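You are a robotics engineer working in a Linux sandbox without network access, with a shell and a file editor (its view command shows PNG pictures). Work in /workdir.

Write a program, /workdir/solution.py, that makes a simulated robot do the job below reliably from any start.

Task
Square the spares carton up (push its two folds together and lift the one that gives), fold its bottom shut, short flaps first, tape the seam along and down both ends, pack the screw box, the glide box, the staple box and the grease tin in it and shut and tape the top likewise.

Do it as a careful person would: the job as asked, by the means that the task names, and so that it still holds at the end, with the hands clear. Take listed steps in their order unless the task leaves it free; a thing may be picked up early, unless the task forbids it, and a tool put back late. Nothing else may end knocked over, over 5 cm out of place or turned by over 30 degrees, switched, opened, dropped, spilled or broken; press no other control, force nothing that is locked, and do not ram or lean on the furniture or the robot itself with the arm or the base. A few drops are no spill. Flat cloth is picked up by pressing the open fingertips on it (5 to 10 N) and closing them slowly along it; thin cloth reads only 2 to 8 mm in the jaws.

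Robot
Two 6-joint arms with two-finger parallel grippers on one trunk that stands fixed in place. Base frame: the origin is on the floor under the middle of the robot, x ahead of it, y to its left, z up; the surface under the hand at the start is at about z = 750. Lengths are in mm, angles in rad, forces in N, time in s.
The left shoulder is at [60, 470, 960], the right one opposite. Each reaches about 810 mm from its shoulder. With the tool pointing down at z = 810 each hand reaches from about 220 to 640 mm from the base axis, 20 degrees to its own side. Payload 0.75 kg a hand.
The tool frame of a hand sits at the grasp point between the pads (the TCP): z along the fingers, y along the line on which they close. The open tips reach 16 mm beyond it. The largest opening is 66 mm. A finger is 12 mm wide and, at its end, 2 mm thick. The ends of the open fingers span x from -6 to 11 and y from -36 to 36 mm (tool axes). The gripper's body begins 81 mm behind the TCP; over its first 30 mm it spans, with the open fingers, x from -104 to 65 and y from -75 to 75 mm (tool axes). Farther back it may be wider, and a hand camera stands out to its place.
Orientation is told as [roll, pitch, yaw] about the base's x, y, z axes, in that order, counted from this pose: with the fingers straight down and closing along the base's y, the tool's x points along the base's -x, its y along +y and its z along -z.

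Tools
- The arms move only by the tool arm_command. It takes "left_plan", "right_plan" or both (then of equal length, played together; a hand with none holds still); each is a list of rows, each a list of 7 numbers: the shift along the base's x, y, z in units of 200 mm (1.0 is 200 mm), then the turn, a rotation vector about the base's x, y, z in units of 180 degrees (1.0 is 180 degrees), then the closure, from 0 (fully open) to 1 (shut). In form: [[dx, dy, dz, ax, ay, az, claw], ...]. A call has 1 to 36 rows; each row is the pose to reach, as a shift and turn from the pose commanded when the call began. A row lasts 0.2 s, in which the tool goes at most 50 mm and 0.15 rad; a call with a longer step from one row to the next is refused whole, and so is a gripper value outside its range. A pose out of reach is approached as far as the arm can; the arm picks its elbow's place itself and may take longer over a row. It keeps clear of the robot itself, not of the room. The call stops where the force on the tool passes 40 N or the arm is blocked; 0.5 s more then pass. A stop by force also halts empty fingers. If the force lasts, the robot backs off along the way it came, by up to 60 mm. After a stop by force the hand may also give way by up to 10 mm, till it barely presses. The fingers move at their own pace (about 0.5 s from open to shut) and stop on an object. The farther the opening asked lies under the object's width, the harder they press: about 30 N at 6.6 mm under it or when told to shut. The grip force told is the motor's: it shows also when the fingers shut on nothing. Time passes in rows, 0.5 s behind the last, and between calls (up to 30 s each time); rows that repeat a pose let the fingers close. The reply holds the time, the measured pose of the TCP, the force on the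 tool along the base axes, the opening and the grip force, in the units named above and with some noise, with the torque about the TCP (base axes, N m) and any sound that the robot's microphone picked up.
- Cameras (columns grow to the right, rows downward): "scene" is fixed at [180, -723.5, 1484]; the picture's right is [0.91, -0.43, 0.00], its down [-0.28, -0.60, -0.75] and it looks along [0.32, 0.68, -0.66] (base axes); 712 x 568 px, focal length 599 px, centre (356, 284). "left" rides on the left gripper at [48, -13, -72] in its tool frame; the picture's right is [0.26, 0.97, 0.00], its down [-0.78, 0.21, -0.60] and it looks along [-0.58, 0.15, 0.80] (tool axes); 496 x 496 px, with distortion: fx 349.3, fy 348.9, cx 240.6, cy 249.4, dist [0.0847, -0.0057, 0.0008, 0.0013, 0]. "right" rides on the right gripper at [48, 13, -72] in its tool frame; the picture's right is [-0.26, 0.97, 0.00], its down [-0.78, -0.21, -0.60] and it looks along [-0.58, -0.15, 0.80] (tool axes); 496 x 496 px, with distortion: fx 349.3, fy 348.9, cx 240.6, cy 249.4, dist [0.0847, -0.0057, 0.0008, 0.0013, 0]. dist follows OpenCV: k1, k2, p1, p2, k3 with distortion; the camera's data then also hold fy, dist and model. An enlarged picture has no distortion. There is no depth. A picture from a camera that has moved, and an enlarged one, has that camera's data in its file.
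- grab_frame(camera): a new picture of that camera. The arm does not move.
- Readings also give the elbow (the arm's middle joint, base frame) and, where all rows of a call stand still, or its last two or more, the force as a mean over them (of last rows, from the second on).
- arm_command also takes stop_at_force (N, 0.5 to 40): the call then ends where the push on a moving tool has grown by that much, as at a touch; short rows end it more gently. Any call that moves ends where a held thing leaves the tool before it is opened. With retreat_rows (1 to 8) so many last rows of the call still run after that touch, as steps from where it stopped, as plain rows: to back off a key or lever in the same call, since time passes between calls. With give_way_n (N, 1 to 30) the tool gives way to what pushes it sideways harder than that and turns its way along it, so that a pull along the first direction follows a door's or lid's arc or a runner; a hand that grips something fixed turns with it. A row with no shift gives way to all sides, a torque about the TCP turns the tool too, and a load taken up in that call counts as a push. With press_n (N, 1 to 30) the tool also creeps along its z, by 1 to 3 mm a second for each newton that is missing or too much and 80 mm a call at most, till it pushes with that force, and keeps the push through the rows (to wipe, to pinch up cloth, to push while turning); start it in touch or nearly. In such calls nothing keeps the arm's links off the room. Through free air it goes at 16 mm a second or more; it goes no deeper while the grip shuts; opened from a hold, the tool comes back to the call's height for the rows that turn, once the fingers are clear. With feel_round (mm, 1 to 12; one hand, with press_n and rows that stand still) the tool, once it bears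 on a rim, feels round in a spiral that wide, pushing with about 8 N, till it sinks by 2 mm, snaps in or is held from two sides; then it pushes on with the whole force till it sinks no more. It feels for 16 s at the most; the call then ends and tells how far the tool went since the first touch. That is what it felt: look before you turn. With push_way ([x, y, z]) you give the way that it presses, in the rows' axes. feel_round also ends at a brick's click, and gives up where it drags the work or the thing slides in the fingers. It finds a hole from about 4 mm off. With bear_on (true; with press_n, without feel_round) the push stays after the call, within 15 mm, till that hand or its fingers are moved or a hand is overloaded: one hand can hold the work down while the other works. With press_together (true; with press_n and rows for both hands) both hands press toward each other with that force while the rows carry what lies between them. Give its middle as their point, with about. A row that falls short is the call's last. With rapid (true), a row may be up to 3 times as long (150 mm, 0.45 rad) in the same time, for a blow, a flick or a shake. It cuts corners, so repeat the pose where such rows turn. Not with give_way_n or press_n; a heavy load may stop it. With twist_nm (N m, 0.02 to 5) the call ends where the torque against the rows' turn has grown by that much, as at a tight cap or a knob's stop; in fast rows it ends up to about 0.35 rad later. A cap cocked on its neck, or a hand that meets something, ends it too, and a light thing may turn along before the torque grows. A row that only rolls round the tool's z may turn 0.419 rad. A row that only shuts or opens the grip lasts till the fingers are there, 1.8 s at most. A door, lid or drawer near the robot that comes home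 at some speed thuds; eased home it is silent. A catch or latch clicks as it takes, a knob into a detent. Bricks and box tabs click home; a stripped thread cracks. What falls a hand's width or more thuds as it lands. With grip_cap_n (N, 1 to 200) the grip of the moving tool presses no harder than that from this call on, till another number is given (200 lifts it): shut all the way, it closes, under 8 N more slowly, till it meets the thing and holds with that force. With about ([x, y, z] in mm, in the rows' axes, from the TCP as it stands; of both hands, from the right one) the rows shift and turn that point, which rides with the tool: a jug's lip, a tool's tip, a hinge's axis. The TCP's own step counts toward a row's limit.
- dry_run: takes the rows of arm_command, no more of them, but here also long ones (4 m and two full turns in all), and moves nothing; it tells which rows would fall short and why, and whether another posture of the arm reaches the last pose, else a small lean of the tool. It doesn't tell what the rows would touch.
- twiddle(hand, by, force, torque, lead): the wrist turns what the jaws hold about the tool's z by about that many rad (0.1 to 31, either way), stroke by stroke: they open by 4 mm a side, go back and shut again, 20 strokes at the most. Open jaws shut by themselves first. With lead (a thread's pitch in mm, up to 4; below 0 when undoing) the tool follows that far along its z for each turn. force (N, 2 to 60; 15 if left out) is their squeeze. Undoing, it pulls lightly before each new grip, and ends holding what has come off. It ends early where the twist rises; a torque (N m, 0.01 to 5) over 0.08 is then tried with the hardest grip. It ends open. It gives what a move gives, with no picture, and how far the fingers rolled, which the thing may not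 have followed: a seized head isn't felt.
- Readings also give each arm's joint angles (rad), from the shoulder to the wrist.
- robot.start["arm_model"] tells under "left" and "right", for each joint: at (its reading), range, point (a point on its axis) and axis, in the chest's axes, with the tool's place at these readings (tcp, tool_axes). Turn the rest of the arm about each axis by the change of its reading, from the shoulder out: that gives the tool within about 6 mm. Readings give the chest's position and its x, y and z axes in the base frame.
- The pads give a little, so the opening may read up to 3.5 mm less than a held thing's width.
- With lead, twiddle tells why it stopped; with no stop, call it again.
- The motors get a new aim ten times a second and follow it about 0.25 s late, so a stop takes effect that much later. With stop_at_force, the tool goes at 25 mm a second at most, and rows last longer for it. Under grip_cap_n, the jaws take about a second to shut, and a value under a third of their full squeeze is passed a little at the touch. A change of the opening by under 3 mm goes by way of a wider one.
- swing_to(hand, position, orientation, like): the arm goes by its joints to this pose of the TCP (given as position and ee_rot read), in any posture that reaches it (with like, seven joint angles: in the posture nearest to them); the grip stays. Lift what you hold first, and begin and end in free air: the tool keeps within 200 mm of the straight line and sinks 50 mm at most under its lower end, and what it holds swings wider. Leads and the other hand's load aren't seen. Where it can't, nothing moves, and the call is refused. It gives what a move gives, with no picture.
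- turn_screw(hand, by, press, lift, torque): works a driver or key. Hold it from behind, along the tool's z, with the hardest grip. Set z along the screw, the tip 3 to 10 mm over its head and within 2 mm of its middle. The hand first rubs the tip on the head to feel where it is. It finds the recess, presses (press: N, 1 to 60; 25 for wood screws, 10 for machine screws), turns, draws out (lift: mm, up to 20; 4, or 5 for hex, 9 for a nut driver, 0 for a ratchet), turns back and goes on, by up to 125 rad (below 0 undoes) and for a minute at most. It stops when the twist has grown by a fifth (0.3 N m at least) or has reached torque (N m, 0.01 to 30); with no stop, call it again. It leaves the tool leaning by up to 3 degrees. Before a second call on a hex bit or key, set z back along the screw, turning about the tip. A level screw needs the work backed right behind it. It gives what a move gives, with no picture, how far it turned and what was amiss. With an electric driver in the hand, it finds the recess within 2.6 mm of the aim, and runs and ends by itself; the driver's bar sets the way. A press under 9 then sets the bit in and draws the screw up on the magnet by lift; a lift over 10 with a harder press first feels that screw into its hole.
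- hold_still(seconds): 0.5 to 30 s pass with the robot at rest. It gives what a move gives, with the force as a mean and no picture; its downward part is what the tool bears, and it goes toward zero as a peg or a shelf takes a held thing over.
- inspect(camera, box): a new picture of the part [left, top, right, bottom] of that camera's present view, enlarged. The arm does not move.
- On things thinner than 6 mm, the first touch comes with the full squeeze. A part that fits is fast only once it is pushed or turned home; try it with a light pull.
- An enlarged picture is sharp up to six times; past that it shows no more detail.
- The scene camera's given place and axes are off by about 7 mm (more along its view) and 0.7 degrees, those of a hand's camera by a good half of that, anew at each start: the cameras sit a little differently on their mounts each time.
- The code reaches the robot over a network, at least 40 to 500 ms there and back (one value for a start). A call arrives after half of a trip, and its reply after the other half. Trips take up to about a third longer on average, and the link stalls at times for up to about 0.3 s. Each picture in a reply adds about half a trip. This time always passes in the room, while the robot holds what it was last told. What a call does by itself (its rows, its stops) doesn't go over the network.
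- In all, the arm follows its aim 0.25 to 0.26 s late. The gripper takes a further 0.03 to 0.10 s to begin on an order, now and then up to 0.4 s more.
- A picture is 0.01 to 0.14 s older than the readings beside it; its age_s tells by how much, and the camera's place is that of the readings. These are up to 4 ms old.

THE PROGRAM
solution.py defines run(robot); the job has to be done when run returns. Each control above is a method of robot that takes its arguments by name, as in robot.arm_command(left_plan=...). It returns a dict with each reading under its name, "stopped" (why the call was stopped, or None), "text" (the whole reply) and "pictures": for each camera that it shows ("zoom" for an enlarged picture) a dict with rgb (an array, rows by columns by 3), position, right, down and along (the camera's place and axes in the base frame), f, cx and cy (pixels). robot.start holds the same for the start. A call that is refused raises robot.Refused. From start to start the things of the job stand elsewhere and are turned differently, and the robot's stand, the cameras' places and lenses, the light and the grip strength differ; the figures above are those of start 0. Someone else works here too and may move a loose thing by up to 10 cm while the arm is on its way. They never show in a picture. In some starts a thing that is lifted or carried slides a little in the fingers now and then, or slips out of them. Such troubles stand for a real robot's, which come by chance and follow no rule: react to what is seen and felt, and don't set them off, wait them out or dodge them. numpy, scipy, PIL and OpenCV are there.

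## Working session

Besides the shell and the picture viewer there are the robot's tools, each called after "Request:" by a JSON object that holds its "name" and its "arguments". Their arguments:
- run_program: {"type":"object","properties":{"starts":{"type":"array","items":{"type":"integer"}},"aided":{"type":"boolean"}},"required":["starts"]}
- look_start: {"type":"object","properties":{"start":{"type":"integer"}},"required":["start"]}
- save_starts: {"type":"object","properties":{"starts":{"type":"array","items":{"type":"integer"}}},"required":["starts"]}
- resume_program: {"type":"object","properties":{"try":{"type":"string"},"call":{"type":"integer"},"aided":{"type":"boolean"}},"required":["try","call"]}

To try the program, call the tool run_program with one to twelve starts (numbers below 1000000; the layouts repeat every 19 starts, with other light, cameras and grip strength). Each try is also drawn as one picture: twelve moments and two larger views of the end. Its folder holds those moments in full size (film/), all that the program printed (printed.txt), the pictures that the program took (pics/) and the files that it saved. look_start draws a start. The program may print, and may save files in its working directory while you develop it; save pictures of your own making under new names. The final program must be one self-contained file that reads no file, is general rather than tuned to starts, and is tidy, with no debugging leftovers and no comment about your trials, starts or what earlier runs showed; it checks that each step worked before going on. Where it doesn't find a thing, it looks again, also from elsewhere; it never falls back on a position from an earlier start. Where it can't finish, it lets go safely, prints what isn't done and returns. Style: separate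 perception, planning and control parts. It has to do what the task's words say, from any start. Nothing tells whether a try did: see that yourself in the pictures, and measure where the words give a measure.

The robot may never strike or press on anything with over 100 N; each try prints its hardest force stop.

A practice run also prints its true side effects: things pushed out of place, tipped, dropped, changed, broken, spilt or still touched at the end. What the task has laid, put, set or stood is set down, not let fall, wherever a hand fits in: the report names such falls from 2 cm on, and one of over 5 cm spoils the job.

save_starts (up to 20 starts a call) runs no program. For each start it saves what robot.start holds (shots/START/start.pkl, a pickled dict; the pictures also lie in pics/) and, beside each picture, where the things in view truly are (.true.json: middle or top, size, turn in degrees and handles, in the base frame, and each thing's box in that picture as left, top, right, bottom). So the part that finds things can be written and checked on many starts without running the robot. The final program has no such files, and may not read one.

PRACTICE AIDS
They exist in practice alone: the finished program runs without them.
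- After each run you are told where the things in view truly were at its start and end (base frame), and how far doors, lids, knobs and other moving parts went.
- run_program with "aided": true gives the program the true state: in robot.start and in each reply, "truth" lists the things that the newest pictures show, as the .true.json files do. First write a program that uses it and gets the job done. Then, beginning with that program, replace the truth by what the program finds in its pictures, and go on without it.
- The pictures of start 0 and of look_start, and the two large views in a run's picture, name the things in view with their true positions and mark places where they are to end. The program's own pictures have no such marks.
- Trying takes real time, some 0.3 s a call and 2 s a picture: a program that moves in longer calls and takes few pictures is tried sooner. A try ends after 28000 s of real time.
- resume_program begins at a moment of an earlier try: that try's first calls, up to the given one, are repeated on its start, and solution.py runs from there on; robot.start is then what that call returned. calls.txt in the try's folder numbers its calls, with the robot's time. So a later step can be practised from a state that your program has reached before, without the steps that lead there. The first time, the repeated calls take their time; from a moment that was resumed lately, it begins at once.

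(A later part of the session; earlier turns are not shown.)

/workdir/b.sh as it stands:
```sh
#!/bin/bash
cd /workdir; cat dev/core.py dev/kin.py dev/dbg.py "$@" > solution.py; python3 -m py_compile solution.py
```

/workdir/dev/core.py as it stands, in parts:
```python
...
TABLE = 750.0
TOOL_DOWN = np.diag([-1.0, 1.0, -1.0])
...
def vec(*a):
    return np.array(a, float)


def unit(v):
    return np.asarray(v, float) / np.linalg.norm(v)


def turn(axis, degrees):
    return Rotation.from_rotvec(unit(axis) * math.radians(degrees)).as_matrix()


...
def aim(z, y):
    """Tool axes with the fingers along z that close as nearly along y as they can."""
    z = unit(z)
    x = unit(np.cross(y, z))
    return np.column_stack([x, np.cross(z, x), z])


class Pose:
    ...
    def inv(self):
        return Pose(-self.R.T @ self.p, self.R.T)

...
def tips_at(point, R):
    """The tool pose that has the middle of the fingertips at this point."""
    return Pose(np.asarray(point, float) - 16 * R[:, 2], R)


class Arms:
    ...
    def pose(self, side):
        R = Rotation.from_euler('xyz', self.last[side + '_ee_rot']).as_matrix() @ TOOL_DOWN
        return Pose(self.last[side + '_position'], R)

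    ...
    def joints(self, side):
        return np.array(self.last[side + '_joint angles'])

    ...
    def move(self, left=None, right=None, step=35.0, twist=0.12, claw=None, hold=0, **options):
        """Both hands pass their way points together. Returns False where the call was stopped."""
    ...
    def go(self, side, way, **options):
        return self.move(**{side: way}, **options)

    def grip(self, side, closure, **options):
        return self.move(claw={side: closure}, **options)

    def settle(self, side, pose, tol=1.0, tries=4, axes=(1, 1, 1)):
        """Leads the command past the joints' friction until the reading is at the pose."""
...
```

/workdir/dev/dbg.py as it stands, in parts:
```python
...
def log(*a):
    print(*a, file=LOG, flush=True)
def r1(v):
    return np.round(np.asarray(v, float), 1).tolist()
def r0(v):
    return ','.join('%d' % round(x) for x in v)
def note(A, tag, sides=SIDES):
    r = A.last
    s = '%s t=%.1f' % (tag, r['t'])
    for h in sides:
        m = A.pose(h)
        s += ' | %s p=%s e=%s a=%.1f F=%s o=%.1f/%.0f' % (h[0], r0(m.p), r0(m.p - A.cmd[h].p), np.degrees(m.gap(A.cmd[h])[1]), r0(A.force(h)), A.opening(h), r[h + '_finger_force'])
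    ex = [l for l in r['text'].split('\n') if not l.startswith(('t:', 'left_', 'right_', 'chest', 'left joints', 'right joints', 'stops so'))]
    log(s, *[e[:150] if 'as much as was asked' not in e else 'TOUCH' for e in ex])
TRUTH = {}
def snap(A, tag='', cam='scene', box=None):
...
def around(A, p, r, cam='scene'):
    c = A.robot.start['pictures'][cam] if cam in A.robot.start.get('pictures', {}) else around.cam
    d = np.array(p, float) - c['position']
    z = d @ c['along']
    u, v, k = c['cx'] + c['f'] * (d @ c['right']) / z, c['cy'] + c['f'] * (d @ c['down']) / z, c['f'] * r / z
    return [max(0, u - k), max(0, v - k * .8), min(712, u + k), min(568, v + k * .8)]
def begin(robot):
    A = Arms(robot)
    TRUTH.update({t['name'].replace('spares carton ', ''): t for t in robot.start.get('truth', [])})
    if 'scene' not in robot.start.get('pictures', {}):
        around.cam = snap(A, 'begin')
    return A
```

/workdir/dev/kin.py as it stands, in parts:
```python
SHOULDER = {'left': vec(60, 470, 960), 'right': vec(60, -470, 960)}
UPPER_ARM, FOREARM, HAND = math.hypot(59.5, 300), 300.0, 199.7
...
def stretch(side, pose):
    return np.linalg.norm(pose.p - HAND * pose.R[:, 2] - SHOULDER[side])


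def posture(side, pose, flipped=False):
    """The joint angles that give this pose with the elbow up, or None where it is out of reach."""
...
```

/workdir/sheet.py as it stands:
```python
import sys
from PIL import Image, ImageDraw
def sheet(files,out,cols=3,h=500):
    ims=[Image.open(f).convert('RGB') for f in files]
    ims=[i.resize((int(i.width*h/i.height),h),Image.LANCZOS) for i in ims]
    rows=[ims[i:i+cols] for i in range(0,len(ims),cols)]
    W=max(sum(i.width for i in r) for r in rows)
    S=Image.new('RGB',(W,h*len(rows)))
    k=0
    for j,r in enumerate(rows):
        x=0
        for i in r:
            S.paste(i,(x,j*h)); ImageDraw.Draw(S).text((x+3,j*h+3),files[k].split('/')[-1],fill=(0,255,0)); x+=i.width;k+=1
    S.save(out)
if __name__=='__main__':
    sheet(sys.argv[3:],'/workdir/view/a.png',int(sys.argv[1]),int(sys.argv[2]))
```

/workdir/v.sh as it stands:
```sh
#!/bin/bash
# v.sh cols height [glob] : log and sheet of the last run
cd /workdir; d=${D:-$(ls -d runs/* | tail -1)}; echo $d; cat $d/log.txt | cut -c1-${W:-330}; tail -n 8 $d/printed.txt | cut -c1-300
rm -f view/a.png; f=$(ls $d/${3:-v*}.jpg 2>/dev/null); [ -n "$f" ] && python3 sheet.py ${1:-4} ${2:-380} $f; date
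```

View /workdir/view/a.png

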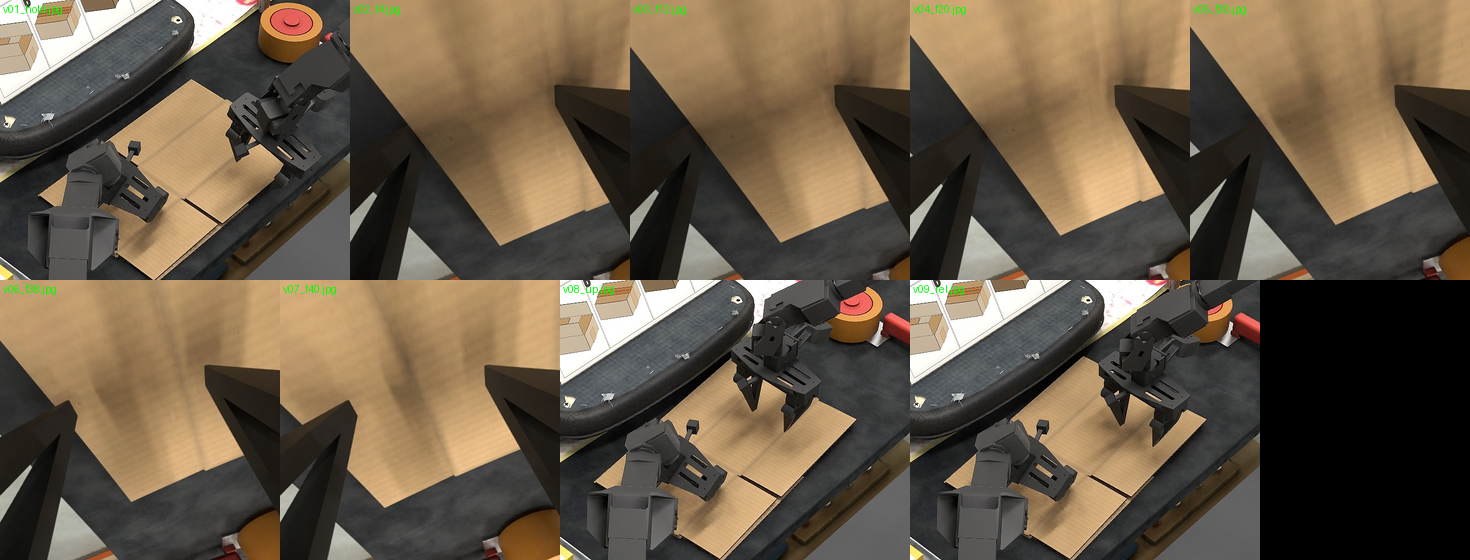

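```bash
cd /workdir; cat > dev/e4.py <<'E'
def frame():
    c = TRUTH['spares carton']
    return Pose([c['centre'][0], c['centre'][1], TABLE], turn(Z, c['yaw']))
def run(robot):
    A = begin(robot)
    C = frame()
    u, v = C.R[:, 0], C.R[:, 1]
    box = around(A, C @ vec(75, 0, 60), 270)
    QL, QR = turn(v, -22) @ aim(-Z, -u), turn(v, 18) @ aim(-Z, -u)
    eL, eR = vec(3, 33, 16), vec(3, -33, 16)
    L = lambda a, z: Pose(C @ vec(a, 0, z) - QL @ eL, QL)
    R = lambda a, z: Pose(C @ vec(a, 0, z) - QR @ eR, QR)
    tip = lambda: (C.inv() @ (A.pose('left') @ eL), C.inv() @ (A.pose('right') @ eR))
    A.move([L(-124, 150), L(-124, 30)], [R(274, 150), R(274, 30)], hold=1)
    A.move(L(-124, -12), R(274, -12), step=8, hold=2)
    zl, zr = (t[2] for t in tip()); log('floor', r1(tip()))
    for hl, hr in ((3, 8), (3, 10), (1.5, 6), (5, 9)):
        A.move(L(-124, 14), R(274, 20), step=10)
        for a, b, g in ((-124, 274, 1), (-114, 264, 1), (-109, 259, 1)):
            for k in range(3):
                l, r = tip(); dl, dr = C.R @ (vec(a, 0, zl + hl) - l), C.R @ (vec(b, 0, zr + hr) - r)
                if max(abs(dl[2]), abs(dr[2])) < .7 and max(abs(dl[1]), abs(dr[1])) < 2: break
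                A.move(A.cmd['left'] + dl, A.cmd['right'] + dr, step=5, hold=1)
        log(hl, hr, r1(tip() - vec(0, 0, 1) * [[zl], [zr]])); snap(A, 'r', 'right')
        A.move(A.cmd['left'] + 22 * u, A.cmd['right'] - 22 * u, step=4, hold=1); note(A, 'push'); log(r1(tip() - vec(0, 0, 1) * [[zl], [zr]]))
        for k in range(2):
            A.go('right', A.cmd['right'] + 11 * Z, step=4, hold=3); snap(A, 'lift', box=box)
        note(A, 'lift'); log(r1(tip() - vec(0, 0, 1) * [[zl], [zr]]))
        if TRUTH['left wall']['now'] > 4: break
        A.go('right', A.cmd['right'] - 22 * Z, step=6)
        A.move(L(-130, 8), R(280, 14), step=8); snap(A, 'off', box=box); C = frame()
E
./b.sh dev/e4.py
```

```text
(no output)
```

Request:
{"name": "run_program", "arguments": {"starts": [16], "aided": true}}

```text
start 16: the program ran to its end; ended at 108 s after 70 calls; force stops 0; side effects: none; picture: runs/018_start16/film.png
truly, at the start (base frame, mm): spares carton middle [421.0, -57.0, 752.0], turned -90.0 degrees; screw box middle [372.0, 225.0, 771.0], turned 2.0 degrees; spares carton inside top [379.0, -57.0, 828.0], turned -90.0 degrees; glide box middle [460.0, 333.0, 781.0], turned 2.0 degrees; staple box middle [464.0, 231.0, 768.0], turned 2.0 degrees; grease tin middle [368.0, 329.0, 774.0], turned 2.0 degrees; spares carton front bottom flap middle [335.0, -57.0, 752.0], turned to 0.0 degrees (shut 90.0, open 0.0); spares carton left bottom flap middle [338.0, -22.0, 758.0], turned to 0.0 degrees (shut 90.0, open 0.0); spares carton back bottom flap middle [335.0, -207.0, 761.0], turned to 0.0 degrees (shut 90.0, open 0.0); spares carton left wall middle [421.0, -22.0, 758.0], turned to 2.0 degrees (shut 90.0, open 0.0); spares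 carton back wall middle [421.0, -207.0, 761.0], turned to 178.0 degrees (shut 90.0, open 0.0); spares carton front top flap middle [507.0, -57.0, 752.0], turned to 0.0 degrees (shut 90.0, open 0.0); spares carton left top flap middle [503.0, -22.0, 758.0], turned to 0.0 degrees (shut 90.0, open 0.0); spares carton back top flap middle [508.0, -207.0, 761.0], turned to 0.0 degrees (shut 90.0, open 0.0); picking tray middle [416.0, 279.0, 757.0], turned 2.0 degrees; screw middle [636.0, 24.0, 821.0], turned -90.0 degrees
truly, at the end (base frame, mm): spares carton middle [453.0, -52.0, 752.0], turned -97.0 degrees; screw box middle [372.0, 225.0, 771.0], turned 2.0 degrees; spares carton inside top [411.0, -47.0, 828.0], turned -97.0 degrees; glide box middle [460.0, 333.0, 781.0], turned 2.0 degrees; staple box middle [464.0, 231.0, 768.0], turned 2.0 degrees; grease tin middle [368.0, 329.0, 774.0], turned 2.0 degrees; spares carton left wall middle [457.0, -17.0, 758.0], turned to 2.0 degrees (shut 90.0, open 0.0); spares carton right wall middle [431.0, -236.0, 754.0], turned to 2.0 degrees (shut 90.0, open 0.0); spares carton left bottom flap middle [375.0, -7.0, 758.0], turned to 0.0 degrees (shut 90.0, open 0.0); spares carton right bottom flap middle [349.0, -226.0, 754.0], turned to -0.0 degrees (shut 90.0, open 0.0); spares carton back wall middle [435.0, -201.0, 761.0], turned to 178.0 degrees (shut 90.0, open 0.0); spares carton left top flap middle [539.0, -27.0, 758.0], turned to 0.0 degrees (shut 90.0, open 0.0); spares carton right top flap middle [513.0, -245.0, 754.0], turned to -0.0 degrees (shut 90.0, open 0.0); spares carton front bottom flap middle [367.0, -42.0, 752.0], turned to 0.0 degrees (shut 90.0, open 0.0); spares carton back bottom flap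 middle [349.0, -191.0, 761.0], turned to 0.0 degrees (shut 90.0, open 0.0); spares carton front top flap middle [538.0, -62.0, 752.0], turned to 0.0 degrees (shut 90.0, open 0.0)
truly, parts that move: spares carton front bottom flap turns from 90 (shut) to 0 (open) degrees: 0 at the start, 0 to 0.1 on the way, 0 at the end; spares carton left bottom flap turns from 90 (shut) to 0 (open) degrees: 0 at the start, 0 to 0 on the way, 0 at the end; spares carton back bottom flap turns from 90 (shut) to 0 (open) degrees: 0 at the start, 0 to 0 on the way, 0 at the end; spares carton left wall turns from 90 (shut) to 0 (open) degrees: 2 at the start, 2 to 3.8 on the way, 2 at the end; spares carton back wall turns from 90 (shut) to 0 (open) degrees: 178 at the start, 176.2 to 178 on the way, 178 at the end; spares carton front top flap turns from 90 (shut) to 0 (open) degrees: 0 at the start, 0 to 0 on the way, 0 at the end; spares carton left top flap turns from 90 (shut) to 0 (open) degrees: 0 at the start, 0 to 0 on the way, 0 at the end; spares carton back top flap turns from 90 (shut) to 0 (open) degrees: 0 at the start, 0 to 0 on the way, 0 at the end
```

```bash
cd /workdir; ./v.sh 4 300 | sed 's/[blfr][bt]f=-\?0 //g'
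```

```text
runs/018_start16
floor [[-125.0, -0.6, 3.1], [272.8, -0.7, 0.1]]
3 8 [[-110.1, 0.8, 3.3], [259.3, 1.4, 7.9]]
  snap 1 r bw=178 lw=2 | ton 421,-56,752 y-90 t0 | gun 459,-530,779 y0 t0
push t=22.9 | l p=436,24,783 e=10,24,-4 a=2.6 F=-14,22,11 o=66.0/0 | r p=431,-292,782 e=2,-28,1 a=2.5 F=-9,-16,4 o=66.1/0
[[-106.5, 10.6, 3.0], [261.3, 6.0, 6.4]]
  snap 2 lift bw=178 lw=2 | ton 428,-59,752 y-92 t0
  snap 3 lift bw=178 lw=2 | ton 428,-59,755 y-92 t2 | gun 459,-530,779 y0 t0
lift t=27.9 | l p=437,24,783 e=11,23,-4 a=2.5 F=-9,18,10 o=66.0/0 | r p=430,-292,792 e=1,-27,-11 a=3.0 F=-1,-11,-8 o=66.1/1
[[-106.1, 11.8, 3.0], [261.2, 4.4, 16.9]]
  snap 4 off bw=178 fbf=0.1 lw=2 | ton 426,-56,752 y-92 t0 | gun 459,-530,779 y0 t0
3 10 [[-109.4, -0.0, 2.4], [260.5, -0.1, 9.8]]
  snap 5 r bw=178 lw=2 | ton 426,-56,752 y-92 t0 | gun 459,-530,779 y0 t0
push t=46.4 | l p=447,25,780 e=12,23,-5 a=2.6 F=-14,22,8 o=66.1/0 | r p=427,-291,785 e=2,-25,2 a=2.9 F=-11,-15,6 o=66.1/0
[[-106.6, 13.6, 0.5], [261.4, 5.2, 9.7]]
  snap 6 lift bw=178 lw=2 | ton 435,-58,752 y-93 t0
  snap 7 lift bw=178 lw=2 | ton 435,-58,755 y-93 t2
lift t=51.4 | l p=448,25,780 e=13,23,-5 a=2.7 F=-11,18,8 o=66.1/0 | r p=424,-290,795 e=-1,-25,-10 a=3.0 F=-1,-10,-7 o=66.1/0
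[[-106.4, 14.4, 0.5], [261.0, 2.2, 20.0]]
  snap 8 off bw=178 lw=2 | ton 435,-55,752 y-94 t0
1.5 6 [[-110.4, 0.7, 0.8], [259.1, 1.4, 6.6]]
  snap 9 r bw=178 lw=2 | ton 437,-54,752 y-94 t0
push t=72.9 | l p=462,27,780 e=15,27,-4 a=2.8 F=-14,23,11 o=66.0/0 | r p=426,-288,781 e=1,-27,2 a=3.5 F=-11,-16,8 o=66.1/0
[[-108.3, 14.9, 0.4], [260.0, 4.1, 5.7]]
  snap 10 lift bw=178 lw=2 | ton 447,-57,752 y-96 t0
  snap 11 lift bw=178 lw=2 | ton 448,-57,754 y-96 t1
lift t=77.9 | l p=462,26,780 e=16,26,-4 a=2.9 F=-11,20,9 o=66.0/0 | r p=424,-288,790 e=-1,-27,-12 a=3.6 F=-1,-11,-8 o=66.1/0
[[-108.0, 15.6, 0.6], [259.8, 1.6, 14.8]]
  snap 12 off bw=178 lw=2 | ton 444,-54,752 y-96 t0
5 9 [[-110.2, -0.2, 4.6], [259.8, 1.6, 8.9]]
  snap 13 r bw=178 lw=2 | ton 444,-53,752 y-95 t0
push t=97.4 | l p=476,28,783 e=15,25,-5 a=2.5 F=-14,21,8 o=65.9/0 | r p=427,-285,784 e=1,-25,2 a=3.5 F=-14,-16,10 o=66.1/0
[[-109.9, 16.2, 3.5], [258.4, 5.2, 8.3]]
  snap 14 lift bw=177.6 lw=2.4 | ton 456,-54,752 y-98 t0
  snap 15 lift bw=176.7 lw=3.3 | ton 456,-54,753 y-98 t1
lift t=102.4 | l p=476,28,783 e=16,25,-5 a=2.5 F=-9,16,7 o=65.9/0 | r p=424,-284,793 e=-2,-24,-11 a=3.1 F=1,-9,-8 o=66.1/0
[[-110.0, 17.1, 3.4], [258.0, 2.0, 18.0]]
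  snap 16 off bw=178 lw=2 | ton 453,-52,752 y-97 t0
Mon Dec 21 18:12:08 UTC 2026
```

```bash
cd /workdir
cat > dev/e4.py <<'E'
def frame():
    c = TRUTH['spares carton']
    return Pose([c['centre'][0], c['centre'][1], TABLE], turn(Z, c['yaw']))
def run(robot):
    A = begin(robot)
    C = frame()
    u, v = C.R[:, 0], C.R[:, 1]
    box = around(A, C @ vec(75, 0, 60), 270)
    eL, eR = vec(3, -2, 16), vec(3, -33, 16)
    def L(a, z, t=30):
        Q = turn(v, -t) @ aim(-Z, -u); return Pose(C @ vec(a, 0, z) - Q @ eL, Q)
    def R(a, z, t=18):
        Q = turn(v, t) @ aim(-Z, -u); return Pose(C @ vec(a, 0, z) - Q @ eR, Q)
    tip = lambda: np.array([C.inv() @ (A.pose('left') @ eL), C.inv() @ (A.pose('right') @ eR)])
    A.move([L(-124, 150), L(-124, 30)], [R(274, 150), R(274, 30)], hold=1, claw={'left': 1})
    A.move(L(-124, -12), R(274, -12), step=8, hold=2)
    zl, zr = tip()[:, 2]; log('floor', r1(tip())); zl -= 2; z0 = vec(0, 0, 1) * [[zl], [zr]]
    hl, hr = 4, 9.3
    A.move(L(-124, 14), R(274, 20), step=10)
    for a, b in ((-114, 264), (-109, 259)):
        for k in range(3):
            l, r = tip(); dl, dr = C.R @ (vec(a, 0, zl + hl) - l), C.R @ (vec(b, 0, zr + hr) - r)
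            if max(abs(dl[2]), abs(dr[2])) < .7 and max(abs(dl[1]), abs(dr[1])) < 2: break
            A.move(A.cmd['left'] + dl, A.cmd['right'] + dr, step=5, hold=1)
    log(r1(tip() - z0))
    for k in range(2):
        A.move(A.cmd['left'] + 19 * u - 9 * v, A.cmd['right'] - 22 * u - 3 * v, step=4, hold=1); note(A, 'push'); log(r1(tip() - z0))
    for k in range(3):
        A.go('right', A.cmd['right'] + 12 * Z, step=4, hold=2); snap(A, 'lift', box=box); log(r1(tip() - z0))
    note(A, 'lift')
    if TRUTH['left wall']['now'] < 6: return
    def arc(d, push, tl=30):
        t = math.radians(d); return L(-110 + push, zl + 3, tl), R(112 + 150 * math.cos(t) - push, zr + 4 + 150 * math.sin(t) + 3)
    prev = 15
    for top in (30, 60, 90, 110):
        w = [arc(d, 8, max(30, min(55, d - 45))) for d in np.linspace(prev, top, 5)]
        A.move([a for a, b in w], [b for a, b in w], step=10, hold=1); note(A, 'top%d' % top); snap(A, 'top%d' % top, box=box)
        prev = max(15, top - 45)
        w = [arc(d, 8, max(30, min(55, top - 45))) for d in np.linspace(top, prev, 5)]
        A.move([a for a, b in w], [b for a, b in w], step=10, hold=5); snap(A, 'back%d' % top, box=box)
    A.move(A.cmd['left'] - 30 * u + 60 * Z, A.cmd['right'] + 40 * u, hold=5); snap(A, 'off', box=box)
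    A.last = robot.hold_still(seconds=10); snap(A, 'later', box=box)
E
./b.sh dev/e4.py
```

```text
(no output)
```

Request:
{"name": "run_program", "arguments": {"starts": [16], "aided": true}}

```text
start 16: the program ran to its end; ended at 84 s after 37 calls; force stops 1, the hardest at 48 N; side effects: none; picture: runs/019_start16/film.png
truly, at the start (base frame, mm): spares carton middle [421.0, -57.0, 752.0], turned -90.0 degrees; screw box middle [372.0, 225.0, 771.0], turned 2.0 degrees; spares carton inside top [379.0, -57.0, 828.0], turned -90.0 degrees; glide box middle [460.0, 333.0, 781.0], turned 2.0 degrees; staple box middle [464.0, 231.0, 768.0], turned 2.0 degrees; grease tin middle [368.0, 329.0, 774.0], turned 2.0 degrees; spares carton front bottom flap middle [335.0, -57.0, 752.0], turned to 0.0 degrees (shut 90.0, open 0.0); spares carton left bottom flap middle [338.0, -22.0, 758.0], turned to 0.0 degrees (shut 90.0, open 0.0); spares carton back bottom flap middle [335.0, -207.0, 761.0], turned to 0.0 degrees (shut 90.0, open 0.0); spares carton left wall middle [421.0, -22.0, 758.0], turned to 2.0 degrees (shut 90.0, open 0.0); spares carton back wall middle [421.0, -207.0, 761.0], turned to 178.0 degrees (shut 90.0, open 0.0); spares carton front top flap middle [507.0, -57.0, 752.0], turned to 0.0 degrees (shut 90.0, open 0.0); spares carton left top flap middle [503.0, -22.0, 758.0], turned to 0.0 degrees (shut 90.0, open 0.0); spares carton back top flap middle [508.0, -207.0, 761.0], turned to 0.0 degrees (shut 90.0, open 0.0); picking tray middle [416.0, 279.0, 757.0], turned 2.0 degrees; screw middle [636.0, 24.0, 821.0], turned -90.0 degrees
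truly, at the end (base frame, mm): spares carton middle [433.0, -78.0, 752.0], turned -91.0 degrees; screw box middle [367.0, 232.0, 771.0], turned 1.0 degrees; spares carton inside top [391.0, -77.0, 828.0], turned -91.0 degrees; glide box middle [458.0, 338.0, 781.0], turned 1.0 degrees; staple box middle [459.0, 236.0, 768.0], turned 1.0 degrees; grease tin middle [366.0, 337.0, 774.0], turned 1.0 degrees; spares carton back wall middle [431.0, -151.0, 886.0], turned to 119.3 degrees (shut 90.0, open 0.0); spares carton right wall middle [429.0, -226.0, 818.0], turned to 60.7 degrees (shut 90.0, open 0.0); spares carton left wall middle [435.0, -3.0, 820.0], turned to 60.7 degrees (shut 90.0, open 0.0); spares carton left bottom flap middle [352.0, -1.0, 820.0], turned to 0.0 degrees (shut 90.0, open 0.0); spares carton right bottom flap middle [347.0, -224.0, 818.0], turned to -0.0 degrees (shut 90.0, open 0.0); spares carton back bottom flap middle [345.0, -149.0, 886.0], turned to 0.0 degrees (shut 90.0, open 0.0); spares carton right top flap middle [512.0, -228.0, 818.0], turned to -0.0 degrees (shut 90.0, open 0.0); spares carton back top flap middle [518.0, -153.0, 886.0], turned to 0.0 degrees (shut 90.0, open 0.0); spares carton left top flap middle [517.0, -5.0, 820.0], turned to 0.0 degrees (shut 90.0, open 0.0); spares carton front bottom flap middle [347.0, -76.0, 752.0], turned to 1.0 degrees (shut 90.0, open 0.0)
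truly, parts that move: spares carton front bottom flap turns from 90 (shut) to 0 (open) degrees: 0 at the start, 0 to 1 on the way, 1 at the end; spares carton left bottom flap turns from 90 (shut) to 0 (open) degrees: 0 at the start, 0 to 0 on the way, 0 at the end; spares carton back bottom flap turns from 90 (shut) to 0 (open) degrees: 0 at the start, 0 to 0 on the way, 0 at the end; spares carton left wall turns from 90 (shut) to 0 (open) degrees: 2 at the start, 2 to 119.3 on the way, 60.7 at the end; spares carton back wall turns from 90 (shut) to 0 (open) degrees: 178 at the start, 60.7 to 178 on the way, 119.3 at the end; spares carton front top flap turns from 90 (shut) to 0 (open) degrees: 0 at the start, 0 to 1.3 on the way, 1.2 at the end; spares carton left top flap turns from 90 (shut) to 0 (open) degrees: 0 at the start, 0 to 0 on the way, 0 at the end; spares carton back top flap turns from 90 (shut) to 0 (open) degrees: 0 at the start, 0 to 0 on the way, 0 at the end
```

```bash
cd /workdir; ./v.sh 5 260 | sed 's/[blfr][bt]f=-\?0 //g'
```

```text
runs/019_start16
floor [[-123.8, -1.7, 9.0], [272.6, -1.0, 0.9]]
[[-110.2, 0.2, 2.6], [260.2, 0.2, 9.3]]
push t=19.0 | l p=429,62,771 e=14,24,-4 a=2.0 F=-10,18,8 o=0.0/0 | r p=426,-289,784 e=5,-25,0 a=2.0 F=-10,-14,8 o=65.7/0
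[[-109.4, 5.1, 1.2], [258.8, 1.4, 8.5]]
push t=21.4 | l p=435,60,771 e=30,41,-4 a=3.3 F=-13,30,14 o=0.0/0 | r p=433,-290,784 e=14,-47,0 a=4.2 F=-14,-26,14 o=65.8/0
[[-107.8, 11.6, 1.0], [259.6, 6.8, 8.4]]
  snap 1 lift bw=177.5 lw=2.5 | ton 432,-58,752 y-90 t0
[[-107.3, 12.4, 1.2], [259.9, 7.3, 9.9]]
  snap 2 lift bw=174.1 lw=5.9 | ton 432,-58,752 y-91 t0
[[-107.0, 12.9, 1.2], [259.2, 5.9, 18.9]]
  snap 3 lift bw=169.1 lw=10.9 | ton 432,-59,752 y-91 t0
[[-106.8, 13.3, 1.4], [257.5, 5.6, 31.8]]
lift t=28.6 | l p=437,59,772 e=31,40,-4 a=3.4 F=-8,25,12 o=0.0/0 | r p=431,-287,807 e=13,-45,-13 a=3.6 F=-1,-20,-6 o=65.8/0
top30 t=32.3 | l p=434,64,770 e=10,9,-3 a=1.1 F=9,-2,1 o=0.0/0 | r p=426,-280,848 e=2,-16,-11 a=1.6 F=-1,-5,-7 o=65.7/0
  snap 4 top30 bw=173.9 lw=6.1 | ton 428,-53,768 y-91 t8
  snap 5 back30 bw=173.9 lw=6.1 | ton 429,-54,761 y-90 t5
top60 t=40.4 | l p=432,66,769 e=8,11,-4 a=1.3 F=4,0,0 o=0.0/0 | r p=427,-219,905 e=3,-9,-8 a=0.9 F=-4,-5,-3 o=65.7/0
  snap 6 top60 bw=123.8 lw=56.2 | ton 428,-55,753 y-90 t0
  snap 7 back60 bw=162.2 fbf=0.1 lw=17.8 | ton 428,-56,752 y-90 t0
top90 t=51.7 | l p=427,62,770 e=3,5,0 a=0.9 F=0,1,2 o=0.0/0 | r p=427,-140,931 e=3,-5,-2 a=0.6 F=-9,-9,-1 o=65.7/0
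  snap 8 top90 bw=88 fbf=0.1 lw=92 rw=92 | ton 426,-62,755 y-90 t1
  snap 9 back90 bw=133.2 fbf=0.1 ftf=0.3 lw=46.8 | ton 426,-61,753 y-89 t0
top110 t=63.5 | l p=435,61,782 e=11,2,14 a=2.7 F=-4,4,17 o=0.0/0 | r p=437,-100,919 e=13,-17,-5 a=1.5 F=-10,-15,-1 o=65.7/0
  snap 10 top110 bw=60.7 fbf=0.1 lw=119.3 rw=119.3 | ton 434,-81,765 y-89 t6
  snap 11 back110 bw=106.7 fbf=1 ftf=1.2 lw=73.3 | ton 433,-79,752 y-89 t0
  snap 12 off bw=119.3 fbf=1 ftf=1.2 lw=60.7 | ton 433,-78,752 y-91 t0
  snap 13 later bw=119.3 fbf=1 ftf=1.2 lw=60.7 | ton 433,-78,752 y-91 t0
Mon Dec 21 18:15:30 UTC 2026
```

View /workdir/view/a.png

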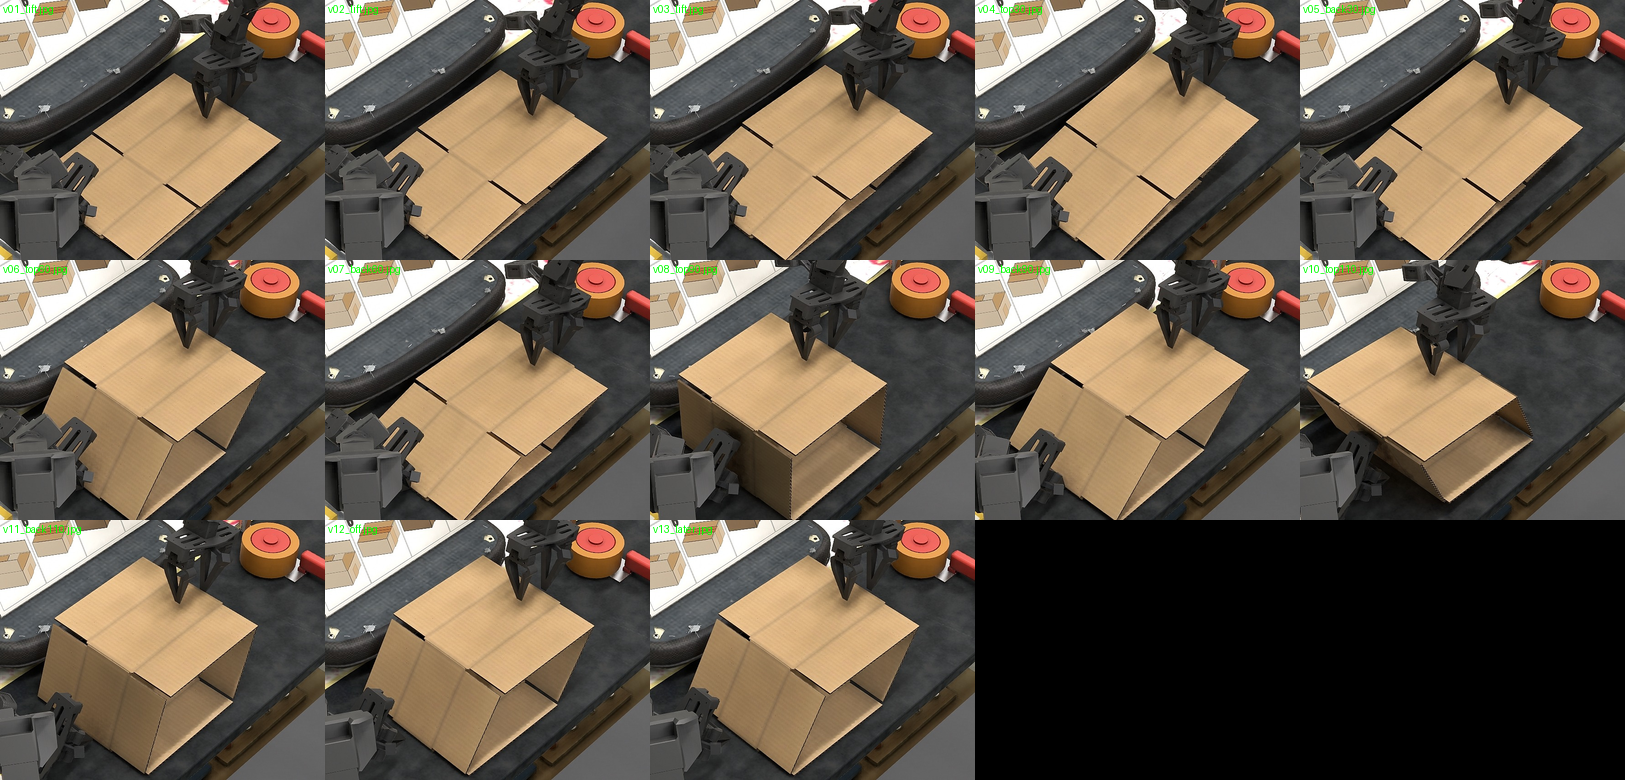

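```bash
cd /workdir; cat runs/019*/calls.txt | cut -c1-110 | tail -22
```

```text
16 28.6 s arm_command
17 29.1 s inspect
18 32.3 s arm_command
19 32.8 s inspect
20 36.0 s arm_command
21 36.4 s inspect
22 40.4 s arm_command
23 40.9 s inspect
24 45.7 s arm_command
25 46.1 s inspect
26 51.7 s arm_command
27 52.2 s inspect
28 57.0 s arm_command
29 57.4 s inspect
30 63.5 s arm_command
31 63.9 s inspect
32 68.7 s arm_command
33 69.2 s inspect
34 71.8 s arm_command
35 72.2 s inspect
36 83.4 s hold_still
37 83.8 s inspect
```

```bash
cd /workdir
python3 - <<'E'
from off import *
def gun(p,n,d,phi):
    # roller centre p, surface normal n, travel d ; phi = direction into surface in gun frame
    c,s=math.cos(math.radians(phi)),math.sin(math.radians(phi))
    Xg=-n*c+d*s; Yg=-n*s-d*c
    return Pose(p,np.column_stack([Xg,Yg,np.cross(Xg,Yg)]))
GA=Pose((-190,33,-4),TOOL_DOWN); GB=Pose((-190,33,-4),turn(Z,180)@TOOL_DOWN)
for name,d in (('y',Y),('diag',unit(Y-X)),('x',-X)):
  for gn,G in (('A',GA),('B',GB)):
    print(name,gn)
    for c in (vec(340,0,925),vec(450,-170,925)):
      for s,dz,ph in ((-122,-45,-60),(0,12,0),(122,-45,-145)):
        ph2={-60:-50,0:0,-145:40}[ph]
        P=gun(c+d*s+Z*dz,Z,d,ph2)@G
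        print('  ',P.p.round(),P.R[:,2].round(1),'str %d'%stretch('right',P),posture('right',P)[[0,1,3,4,5,6]],posture('right',P,True)[[4,5,6]])
E
```

```text
y A
   [ 344.    2. 1027.] [1. 0. 0.] str 484 [ 1.39  0.6   1.48 -1.66  1.42 -1.93] [ 1.48 -1.42  1.22]
   [ 344.  -33. 1127.] [1. 0. 0.] str 475 [ 1.38  0.35  1.53 -1.63  1.39 -1.25] [ 1.51 -1.39  1.89]
   [ 344.  -25. 1004.] [1. 0. 0.] str 454 [ 1.38  0.56  1.64 -1.68  1.42 -0.23] [ 1.46 -1.42  2.91]
   [ 454. -168. 1027.] [1. 0. 0.] str 365 [ 1.    0.28  2.04 -1.98  1.16 -1.61] [ 1.16 -1.16  1.53]
   [ 454. -203. 1127.] [1. 0. 0.] str 370 [ 0.94  0.01  2.02 -1.88  1.01 -1.02] [ 1.26 -1.01  2.12]
   [ 454. -195. 1004.] [1. 0. 0.] str 339 [ 0.95  0.28  2.15 -2.06  1.18  0.09] [ 1.08 -1.18 -3.06]
y B
   [ 344.    2. 1027.] [1. 0. 0.] str 484 [ 1.39  0.6   1.48 -1.66  1.42  1.22] [ 1.48 -1.42 -1.93]
   [ 344.  -33. 1127.] [1. 0. 0.] str 475 [ 1.38  0.35  1.53 -1.63  1.39  1.89] [ 1.51 -1.39 -1.25]
   [ 344.  -25. 1004.] [1. 0. 0.] str 454 [ 1.38  0.56  1.64 -1.68  1.42  2.91] [ 1.46 -1.42 -0.23]
   [ 454. -168. 1027.] [1. 0. 0.] str 365 [ 1.    0.28  2.04 -1.98  1.16  1.53] [ 1.16 -1.16 -1.61]
   [ 454. -203. 1127.] [1. 0. 0.] str 370 [ 0.94  0.01  2.02 -1.88  1.01  2.12] [ 1.26 -1.01 -1.02]
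   [ 454. -195. 1004.] [1. 0. 0.] str 339 [ 0.95  0.28  2.15 -2.06  1.18 -3.06] [ 1.08 -1.18  0.09]
diag A
   [ 341.    4. 1027.] [0.7 0.7 0. ] str 367 [ 1.17  0.28  2.03 -2.6   0.82 -1.26] [ 0.54 -0.82  1.88]
   [ 366.  -21. 1127.] [0.7 0.7 0. ] str 387 [ 1.08  0.06  1.95 -2.53  0.53 -0.55] [ 0.62 -0.53  2.59]
   [ 361.  -15. 1004.] [0.7 0.7 0. ] str 354 [ 1.1   0.32  2.09 -2.73  0.88  0.42] [ 0.41 -0.88 -2.72]
   [ 451. -166. 1027.] [0.7 0.7 0. ] str 306 [ 0.58  0.13  2.28  2.87  0.85 -0.69] [-0.28 -0.85  2.45]
   [ 476. -191. 1127.] [0.7 0.7 0. ] str 350 [ 0.47 -0.06  2.11  2.51  0.56  0.55] [-0.63 -0.56 -2.59]
   [ 471. -185. 1004.] [0.7 0.7 0. ] str 308 [0.49 0.21 2.27 2.77 0.94 0.92] [-0.37 -0.94 -2.22]
diag B
   [ 341.    4. 1027.] [0.7 0.7 0. ] str 367 [ 1.17  0.28  2.03 -2.6   0.82  1.88] [ 0.54 -0.82 -1.26]
   [ 366.  -21. 1127.] [0.7 0.7 0. ] str 387 [ 1.08  0.06  1.95 -2.53  0.53  2.59] [ 0.62 -0.53 -0.55]
   [ 361.  -15. 1004.] [0.7 0.7 0. ] str 354 [ 1.1   0.32  2.09 -2.73  0.88 -2.72] [ 0.41 -0.88  0.42]
   [ 451. -166. 1027.] [0.7 0.7 0. ] str 306 [0.58 0.13 2.28 2.87 0.85 2.45] [-0.28 -0.85 -0.69]
   [ 476. -191. 1127.] [0.7 0.7 0. ] str 350 [ 0.47 -0.06  2.11  2.51  0.56 -2.59] [-0.63 -0.56  0.55]
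   [ 471. -185. 1004.] [0.7 0.7 0. ] str 308 [ 0.49  0.21  2.27  2.77  0.94 -2.22] [-0.37 -0.94  0.92]
x A
   [ 338.    4. 1027.] [0. 1. 0.] str 396 [ 0.78  0.36  1.91  2.14  1.   -0.17] [-1.   -1.    2.97]
   [ 373.    4. 1127.] [0. 1. 0.] str 448 [0.72 0.26 1.67 1.87 0.91 1.1 ] [-1.27 -0.91 -2.04]
   [ 365.    4. 1004.] [0. 1. 0.] str 412 [0.73 0.46 1.84 2.11 1.05 1.4 ] [-1.03 -1.05 -1.74]
   [ 448. -166. 1027.] [0. 1. 0.] str 407 [0.26 0.39 1.86 1.74 1.37 0.  ] [-1.4  -1.37 -3.14]
   [ 483. -166. 1127.] [0. 1. 0.] str 466 [0.24 0.33 1.58 1.65 1.34 1.23] [-1.49 -1.34 -1.91]
   [ 475. -166. 1004.] [0. 1. 0.] str 430 [0.25 0.5  1.76 1.73 1.38 1.57] [-1.41 -1.38 -1.57]
x B
   [ 338.    4. 1027.] [0. 1. 0.] str 396 [0.78 0.36 1.91 2.14 1.   2.97] [-1.   -1.   -0.17]
   [ 373.    4. 1127.] [0. 1. 0.] str 448 [ 0.72  0.26  1.67  1.87  0.91 -2.04] [-1.27 -0.91  1.1 ]
   [ 365.    4. 1004.] [0. 1. 0.] str 412 [ 0.73  0.46  1.84  2.11  1.05 -1.74] [-1.03 -1.05  1.4 ]
   [ 448. -166. 1027.] [0. 1. 0.] str 407 [ 0.26  0.39  1.86  1.74  1.37 -3.14] [-1.4  -1.37  0.  ]
   [ 483. -166. 1127.] [0. 1. 0.] str 466 [ 0.24  0.33  1.58  1.65  1.34 -1.91] [-1.49 -1.34  1.23]
   [ 475. -166. 1004.] [0. 1. 0.] str 430 [ 0.25  0.5   1.76  1.73  1.38 -1.57] [-1.41 -1.38  1.57]
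```

```bash
cd /workdir; cat >> dev/kin.py <<'E'


def forward(side, q):
    m = -1 if side == 'left' else 1
    base = Rotation.from_euler('ZY', [m * q[0], q[1]])
    fore = base * Rotation.from_euler('y', q[3] - math.pi / 2)
    L = (fore * Rotation.from_euler('XYX', [m * q[4], q[5], m * q[6]])).as_matrix()
    wrist = SHOULDER[side] + base.apply([59.5, 0, 300]) + fore.apply([FOREARM, 0, 0])
    return Pose(wrist + HAND * L[:, 0], np.column_stack([-L[:, 2], L[:, 1], L[:, 0]]))


def by_joints(side, start, end, n=12):
    """Way points on a straight line whose turns are those of an even run of the joints."""
    a, b = posture(side, start), posture(side, end)
    return [Pose(start.p + s * (end.p - start.p), forward(side, a + s * (b - a)).R) for s in np.linspace(0, 1, n + 1)[1:]]
E
cat > dev/gunlib.py <<'E'
def gun(p,n,d,phi):
    c,s=math.cos(math.radians(phi)),math.sin(math.radians(phi))
    Xg=-n*c+d*s; Yg=-n*s-d*c
    return Pose(p,np.column_stack([Xg,Yg,np.cross(Xg,Yg)]))
GA=Pose((-190,33,-4),TOOL_DOWN)
def frame():
    c = TRUTH['spares carton']
    return Pose([c['centre'][0], c['centre'][1], TABLE], turn(Z, c['yaw']))
def gunlog(A):
    g = TRUTH['red tape gun']; G = A.pose('right') @ GA.inv()
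    log('   gun centre', r0(G.inv() @ vec(*g['centre']) - vec(-141.5, 50.5, 0)), 'handle', r0(G.inv() @ vec(*g['handles'][0]) - vec(-234.5, 33, 0)), {k: v for k, v in g.items() if k not in ('name', 'centre', 'handles', 'size', 'box', 'foot_top_z')}, 'M', r1(A.last['right_moment']))
def pick_gun(A, G):
    P = G @ GA
    A.go('right', [P + 120 * Z, P + 50 * Z], hold=1); A.settle('right', P + 50 * Z)
    A.go('right', A.cmd['right'] - 50 * Z, step=12, hold=1); A.settle('right', P, 2)
    A.grip('right', 1, hold=4); note(A, 'grip', ['right'])
    A.go('right', P + 80 * Z, step=12, hold=1); note(A, 'up', ['right'])
E
cat > dev/e5.py <<'E'
def run(robot):
    A = begin(robot)
    C = frame(); u, v = C.R[:, 0], C.R[:, 1]
    G = Pose((550.5, -580.5, 779))
    pick_gun(A, G); snap(A, 'up', box=around(A, G.p - vec(140, -50, -50), 220)); gunlog(A)
    A.go('right', Pose((370, -480, 1060), TOOL_DOWN))
    W = lambda y, z, ph: gun(vec(379, y, z), Z, Y, ph) @ GA
    A.go('right', by_joints('right', A.cmd['right'], W(-320, 850, 0))); note(A, 'work', ['right']); log(r1(A.joints('right')))
    box = around(A, vec(379, -260, 860), 230)
    snap(A, 'work', box=box); gunlog(A); snap(A, 'r', 'right')
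    L = lambda a, b, z, t=35: tips_at(C @ vec(a, b, z), turn(v, -t) @ aim(-Z, -v))
    A.move([L(-60, 0, 150), L(-60, 0, 40)], W(-320, 795, 0), hold=1)
    A.move(L(-60, 0, -5), step=8, hold=2)
    box = around(A, vec(379, -260, 800), 140)
    for y, z in ((-320, 780), (-320, 768), (-280, 768), (-230, 768), (-230, 810)):
        A.go('right', W(y, z, 0), step=8, hold=2); note(A, 'y%d z%d' % (y, z), ['right']); snap(A, 'g', box=box); gunlog(A)
    snap(A, 'r', 'right')
    log(list(TRUTH))
E
./b.sh dev/gunlib.py dev/e5.py
```

```text
(no output)
```

Request:
{"name": "run_program", "arguments": {"starts": [17], "aided": true}}

```text
start 17: the program ran to its end; ended at 46 s after 24 calls; force stops 0; side effects: carton left is still touched; tape gun is still touched; picture: runs/020_start17/film.png
truly, at the start (base frame, mm): spares carton middle [379.0, -100.0, 752.0], turned -90.0 degrees; screw box middle [328.0, 226.0, 771.0], turned -90.0 degrees; spares carton inside top [337.0, -100.0, 828.0], turned -90.0 degrees; glide box middle [432.0, 134.0, 781.0], turned -90.0 degrees; staple box middle [330.0, 134.0, 768.0], turned -90.0 degrees; grease tin middle [432.0, 226.0, 774.0], turned -90.0 degrees; picking tray middle [380.0, 180.0, 757.0], turned -90.0 degrees; spares carton left bottom flap middle [297.0, -65.0, 758.0], turned to 0.0 degrees (shut 90.0, open 0.0); spares carton front bottom flap middle [293.0, -100.0, 752.0], turned to 0.0 degrees (shut 90.0, open 0.0); spares carton left wall middle [379.0, -65.0, 758.0], turned to 2.0 degrees (shut 90.0, open 0.0); spares carton back bottom flap middle [293.0, -250.0, 761.0], turned to 0.0 degrees (shut 90.0, open 0.0); spares carton back wall middle [379.0, -250.0, 761.0], turned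 to 178.0 degrees (shut 90.0, open 0.0); spares carton left top flap middle [462.0, -65.0, 758.0], turned to 0.0 degrees (shut 90.0, open 0.0); spares carton right bottom flap middle [297.0, -285.0, 754.0], turned to -0.0 degrees (shut 90.0, open 0.0); spares carton front top flap middle [466.0, -100.0, 752.0], turned to 0.0 degrees (shut 90.0, open 0.0); screw middle [586.0, 24.0, 821.0], turned -90.0 degrees
truly, at the end (base frame, mm): spares carton middle [380.0, -101.0, 752.0], turned -90.0 degrees; screw box middle [328.0, 226.0, 771.0], turned -90.0 degrees; spares carton inside top [338.0, -101.0, 828.0], turned -90.0 degrees; glide box middle [434.0, 130.0, 781.0], turned -89.0 degrees; staple box middle [330.0, 134.0, 768.0], turned -90.0 degrees; grease tin middle [432.0, 226.0, 774.0], turned -90.0 degrees; spares carton left wall middle [380.0, -65.0, 758.0], turned to 2.0 degrees (shut 90.0, open 0.0); red tape gun middle [405.0, -293.0, 935.0], turned -1.0 degrees; spares carton left bottom flap middle [298.0, -65.0, 758.0], turned to 0.0 degrees (shut 90.0, open 0.0); spares carton left top flap middle [462.0, -65.0, 758.0], turned to 0.0 degrees (shut 90.0, open 0.0); spares carton front bottom flap middle [294.0, -101.0, 752.0], turned to 0.0 degrees (shut 90.0, open 0.0); spares carton front top flap middle [466.0, -101.0, 752.0], turned to 0.1 degrees (shut 90.0, open 0.0); picking tray middle [380.0, 180.0, 757.0], turned -90.0 degrees; spares carton back wall middle [380.0, -250.0, 761.0], turned to 178.0 degrees (shut 90.0, open 0.0); screw middle [586.0, 24.0, 821.0], turned -90.0 degrees; spares carton back bottom flap middle [294.0, -250.0, 761.0], turned to 0.0 degrees (shut 90.0, open 0.0)
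truly, parts that move: spares carton left bottom flap turns from 90 (shut) to 0 (open) degrees: 0 at the start, 0 to 0 on the way, 0 at the end; spares carton front bottom flap turns from 90 (shut) to 0 (open) degrees: 0 at the start, 0 to 0 on the way, 0 at the end; spares carton left wall turns from 90 (shut) to 0 (open) degrees: 2 at the start, 2 to 2 on the way, 2 at the end; spares carton back bottom flap turns from 90 (shut) to 0 (open) degrees: 0 at the start, 0 to 0 on the way, 0 at the end; spares carton back wall turns from 90 (shut) to 0 (open) degrees: 178 at the start, 178 to 178 on the way, 178 at the end; spares carton left top flap turns from 90 (shut) to 0 (open) degrees: 0 at the start, 0 to 0 on the way, 0 at the end; spares carton right bottom flap turns from 90 (shut) to 0 (open) degrees: -0 at the start, -0 to -0 on the way, -0 at the end; spares carton front top flap turns from 90 (shut) to 0 (open) degrees: 0 at the start, 0 to 0.1 on the way, 0.1 at the end
```

```bash
cd /workdir; W=400 ./v.sh 4 330 | grep -v snap
```

```text
runs/020_start17
grip t=9.9 | r p=359,-548,774 e=-1,-1,6 a=1.0 F=0,0,4 o=22.0/28
up t=12.6 | r p=351,-546,850 e=-9,2,-5 a=2.5 F=1,0,-13 o=21.7/28
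   gun centre 5,-4,-18 handle 9,1,14 {'yaw': -2.0, 'tilt': 22} M [-0.2, 0.0, -0.0]
work t=23.9 | r p=383,-354,1038 e=0,-1,-2 a=2.5 F=4,7,-8 o=21.7/28
[0.8, -0.3, 0.0, 2.7, -2.2, 1.0, -0.6]
   gun centre 10,6,-31 handle 26,9,23 {'yaw': 1.0, 'tilt': 123} M [0.1, 0.0, -0.2]
y-320 z780 t=33.8 | r p=383,-355,974 e=0,-2,4 a=2.1 F=2,1,2 o=21.7/28
   gun centre 7,9,-30 handle 24,11,24 {'yaw': 0.0, 'tilt': 124} M [0.1, 0.4, -0.1]
y-320 z768 t=36.0 | r p=382,-355,961 e=-1,-2,3 a=2.0 F=1,2,2 o=21.7/28
   gun centre 6,10,-30 handle 23,12,25 {'yaw': 0.0, 'tilt': 124} M [0.1, 0.5, -0.0]
y-280 z768 t=38.7 | r p=379,-317,958 e=-4,-4,0 a=2.3 F=-3,-6,1 o=21.7/28
   gun centre 6,10,-31 handle 23,11,24 {'yaw': 0.0, 'tilt': 124} M [0.1, 0.4, 0.1]
y-230 z768 t=41.8 | r p=380,-266,957 e=-3,-3,-1 a=2.3 F=-3,-6,1 o=21.7/28
   gun centre 7,9,-32 handle 23,10,22 {'yaw': 0.0, 'tilt': 124} M [0.1, 0.4, 0.2]
y-230 z810 t=44.8 | r p=381,-266,991 e=-2,-3,-9 a=2.9 F=0,0,-13 o=21.7/28
   gun centre 7,9,-31 handle 24,10,23 {'yaw': -1.0, 'tilt': 123} M [0.1, -0.1, 0.0]
['spares carton', 'screw box', 'inside', 'glide box', 'staple box', 'grease tin', 'picking tray', 'left bottom flap', 'front bottom flap', 'left wall', 'back bottom flap', 'back wall', 'left top flap', 'right bottom flap', 'front top flap', 'screw', 'red tape gun', 'back top flap', 'tension knob', 'carton leaflet', 'right top flap']
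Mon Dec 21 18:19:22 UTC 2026
```

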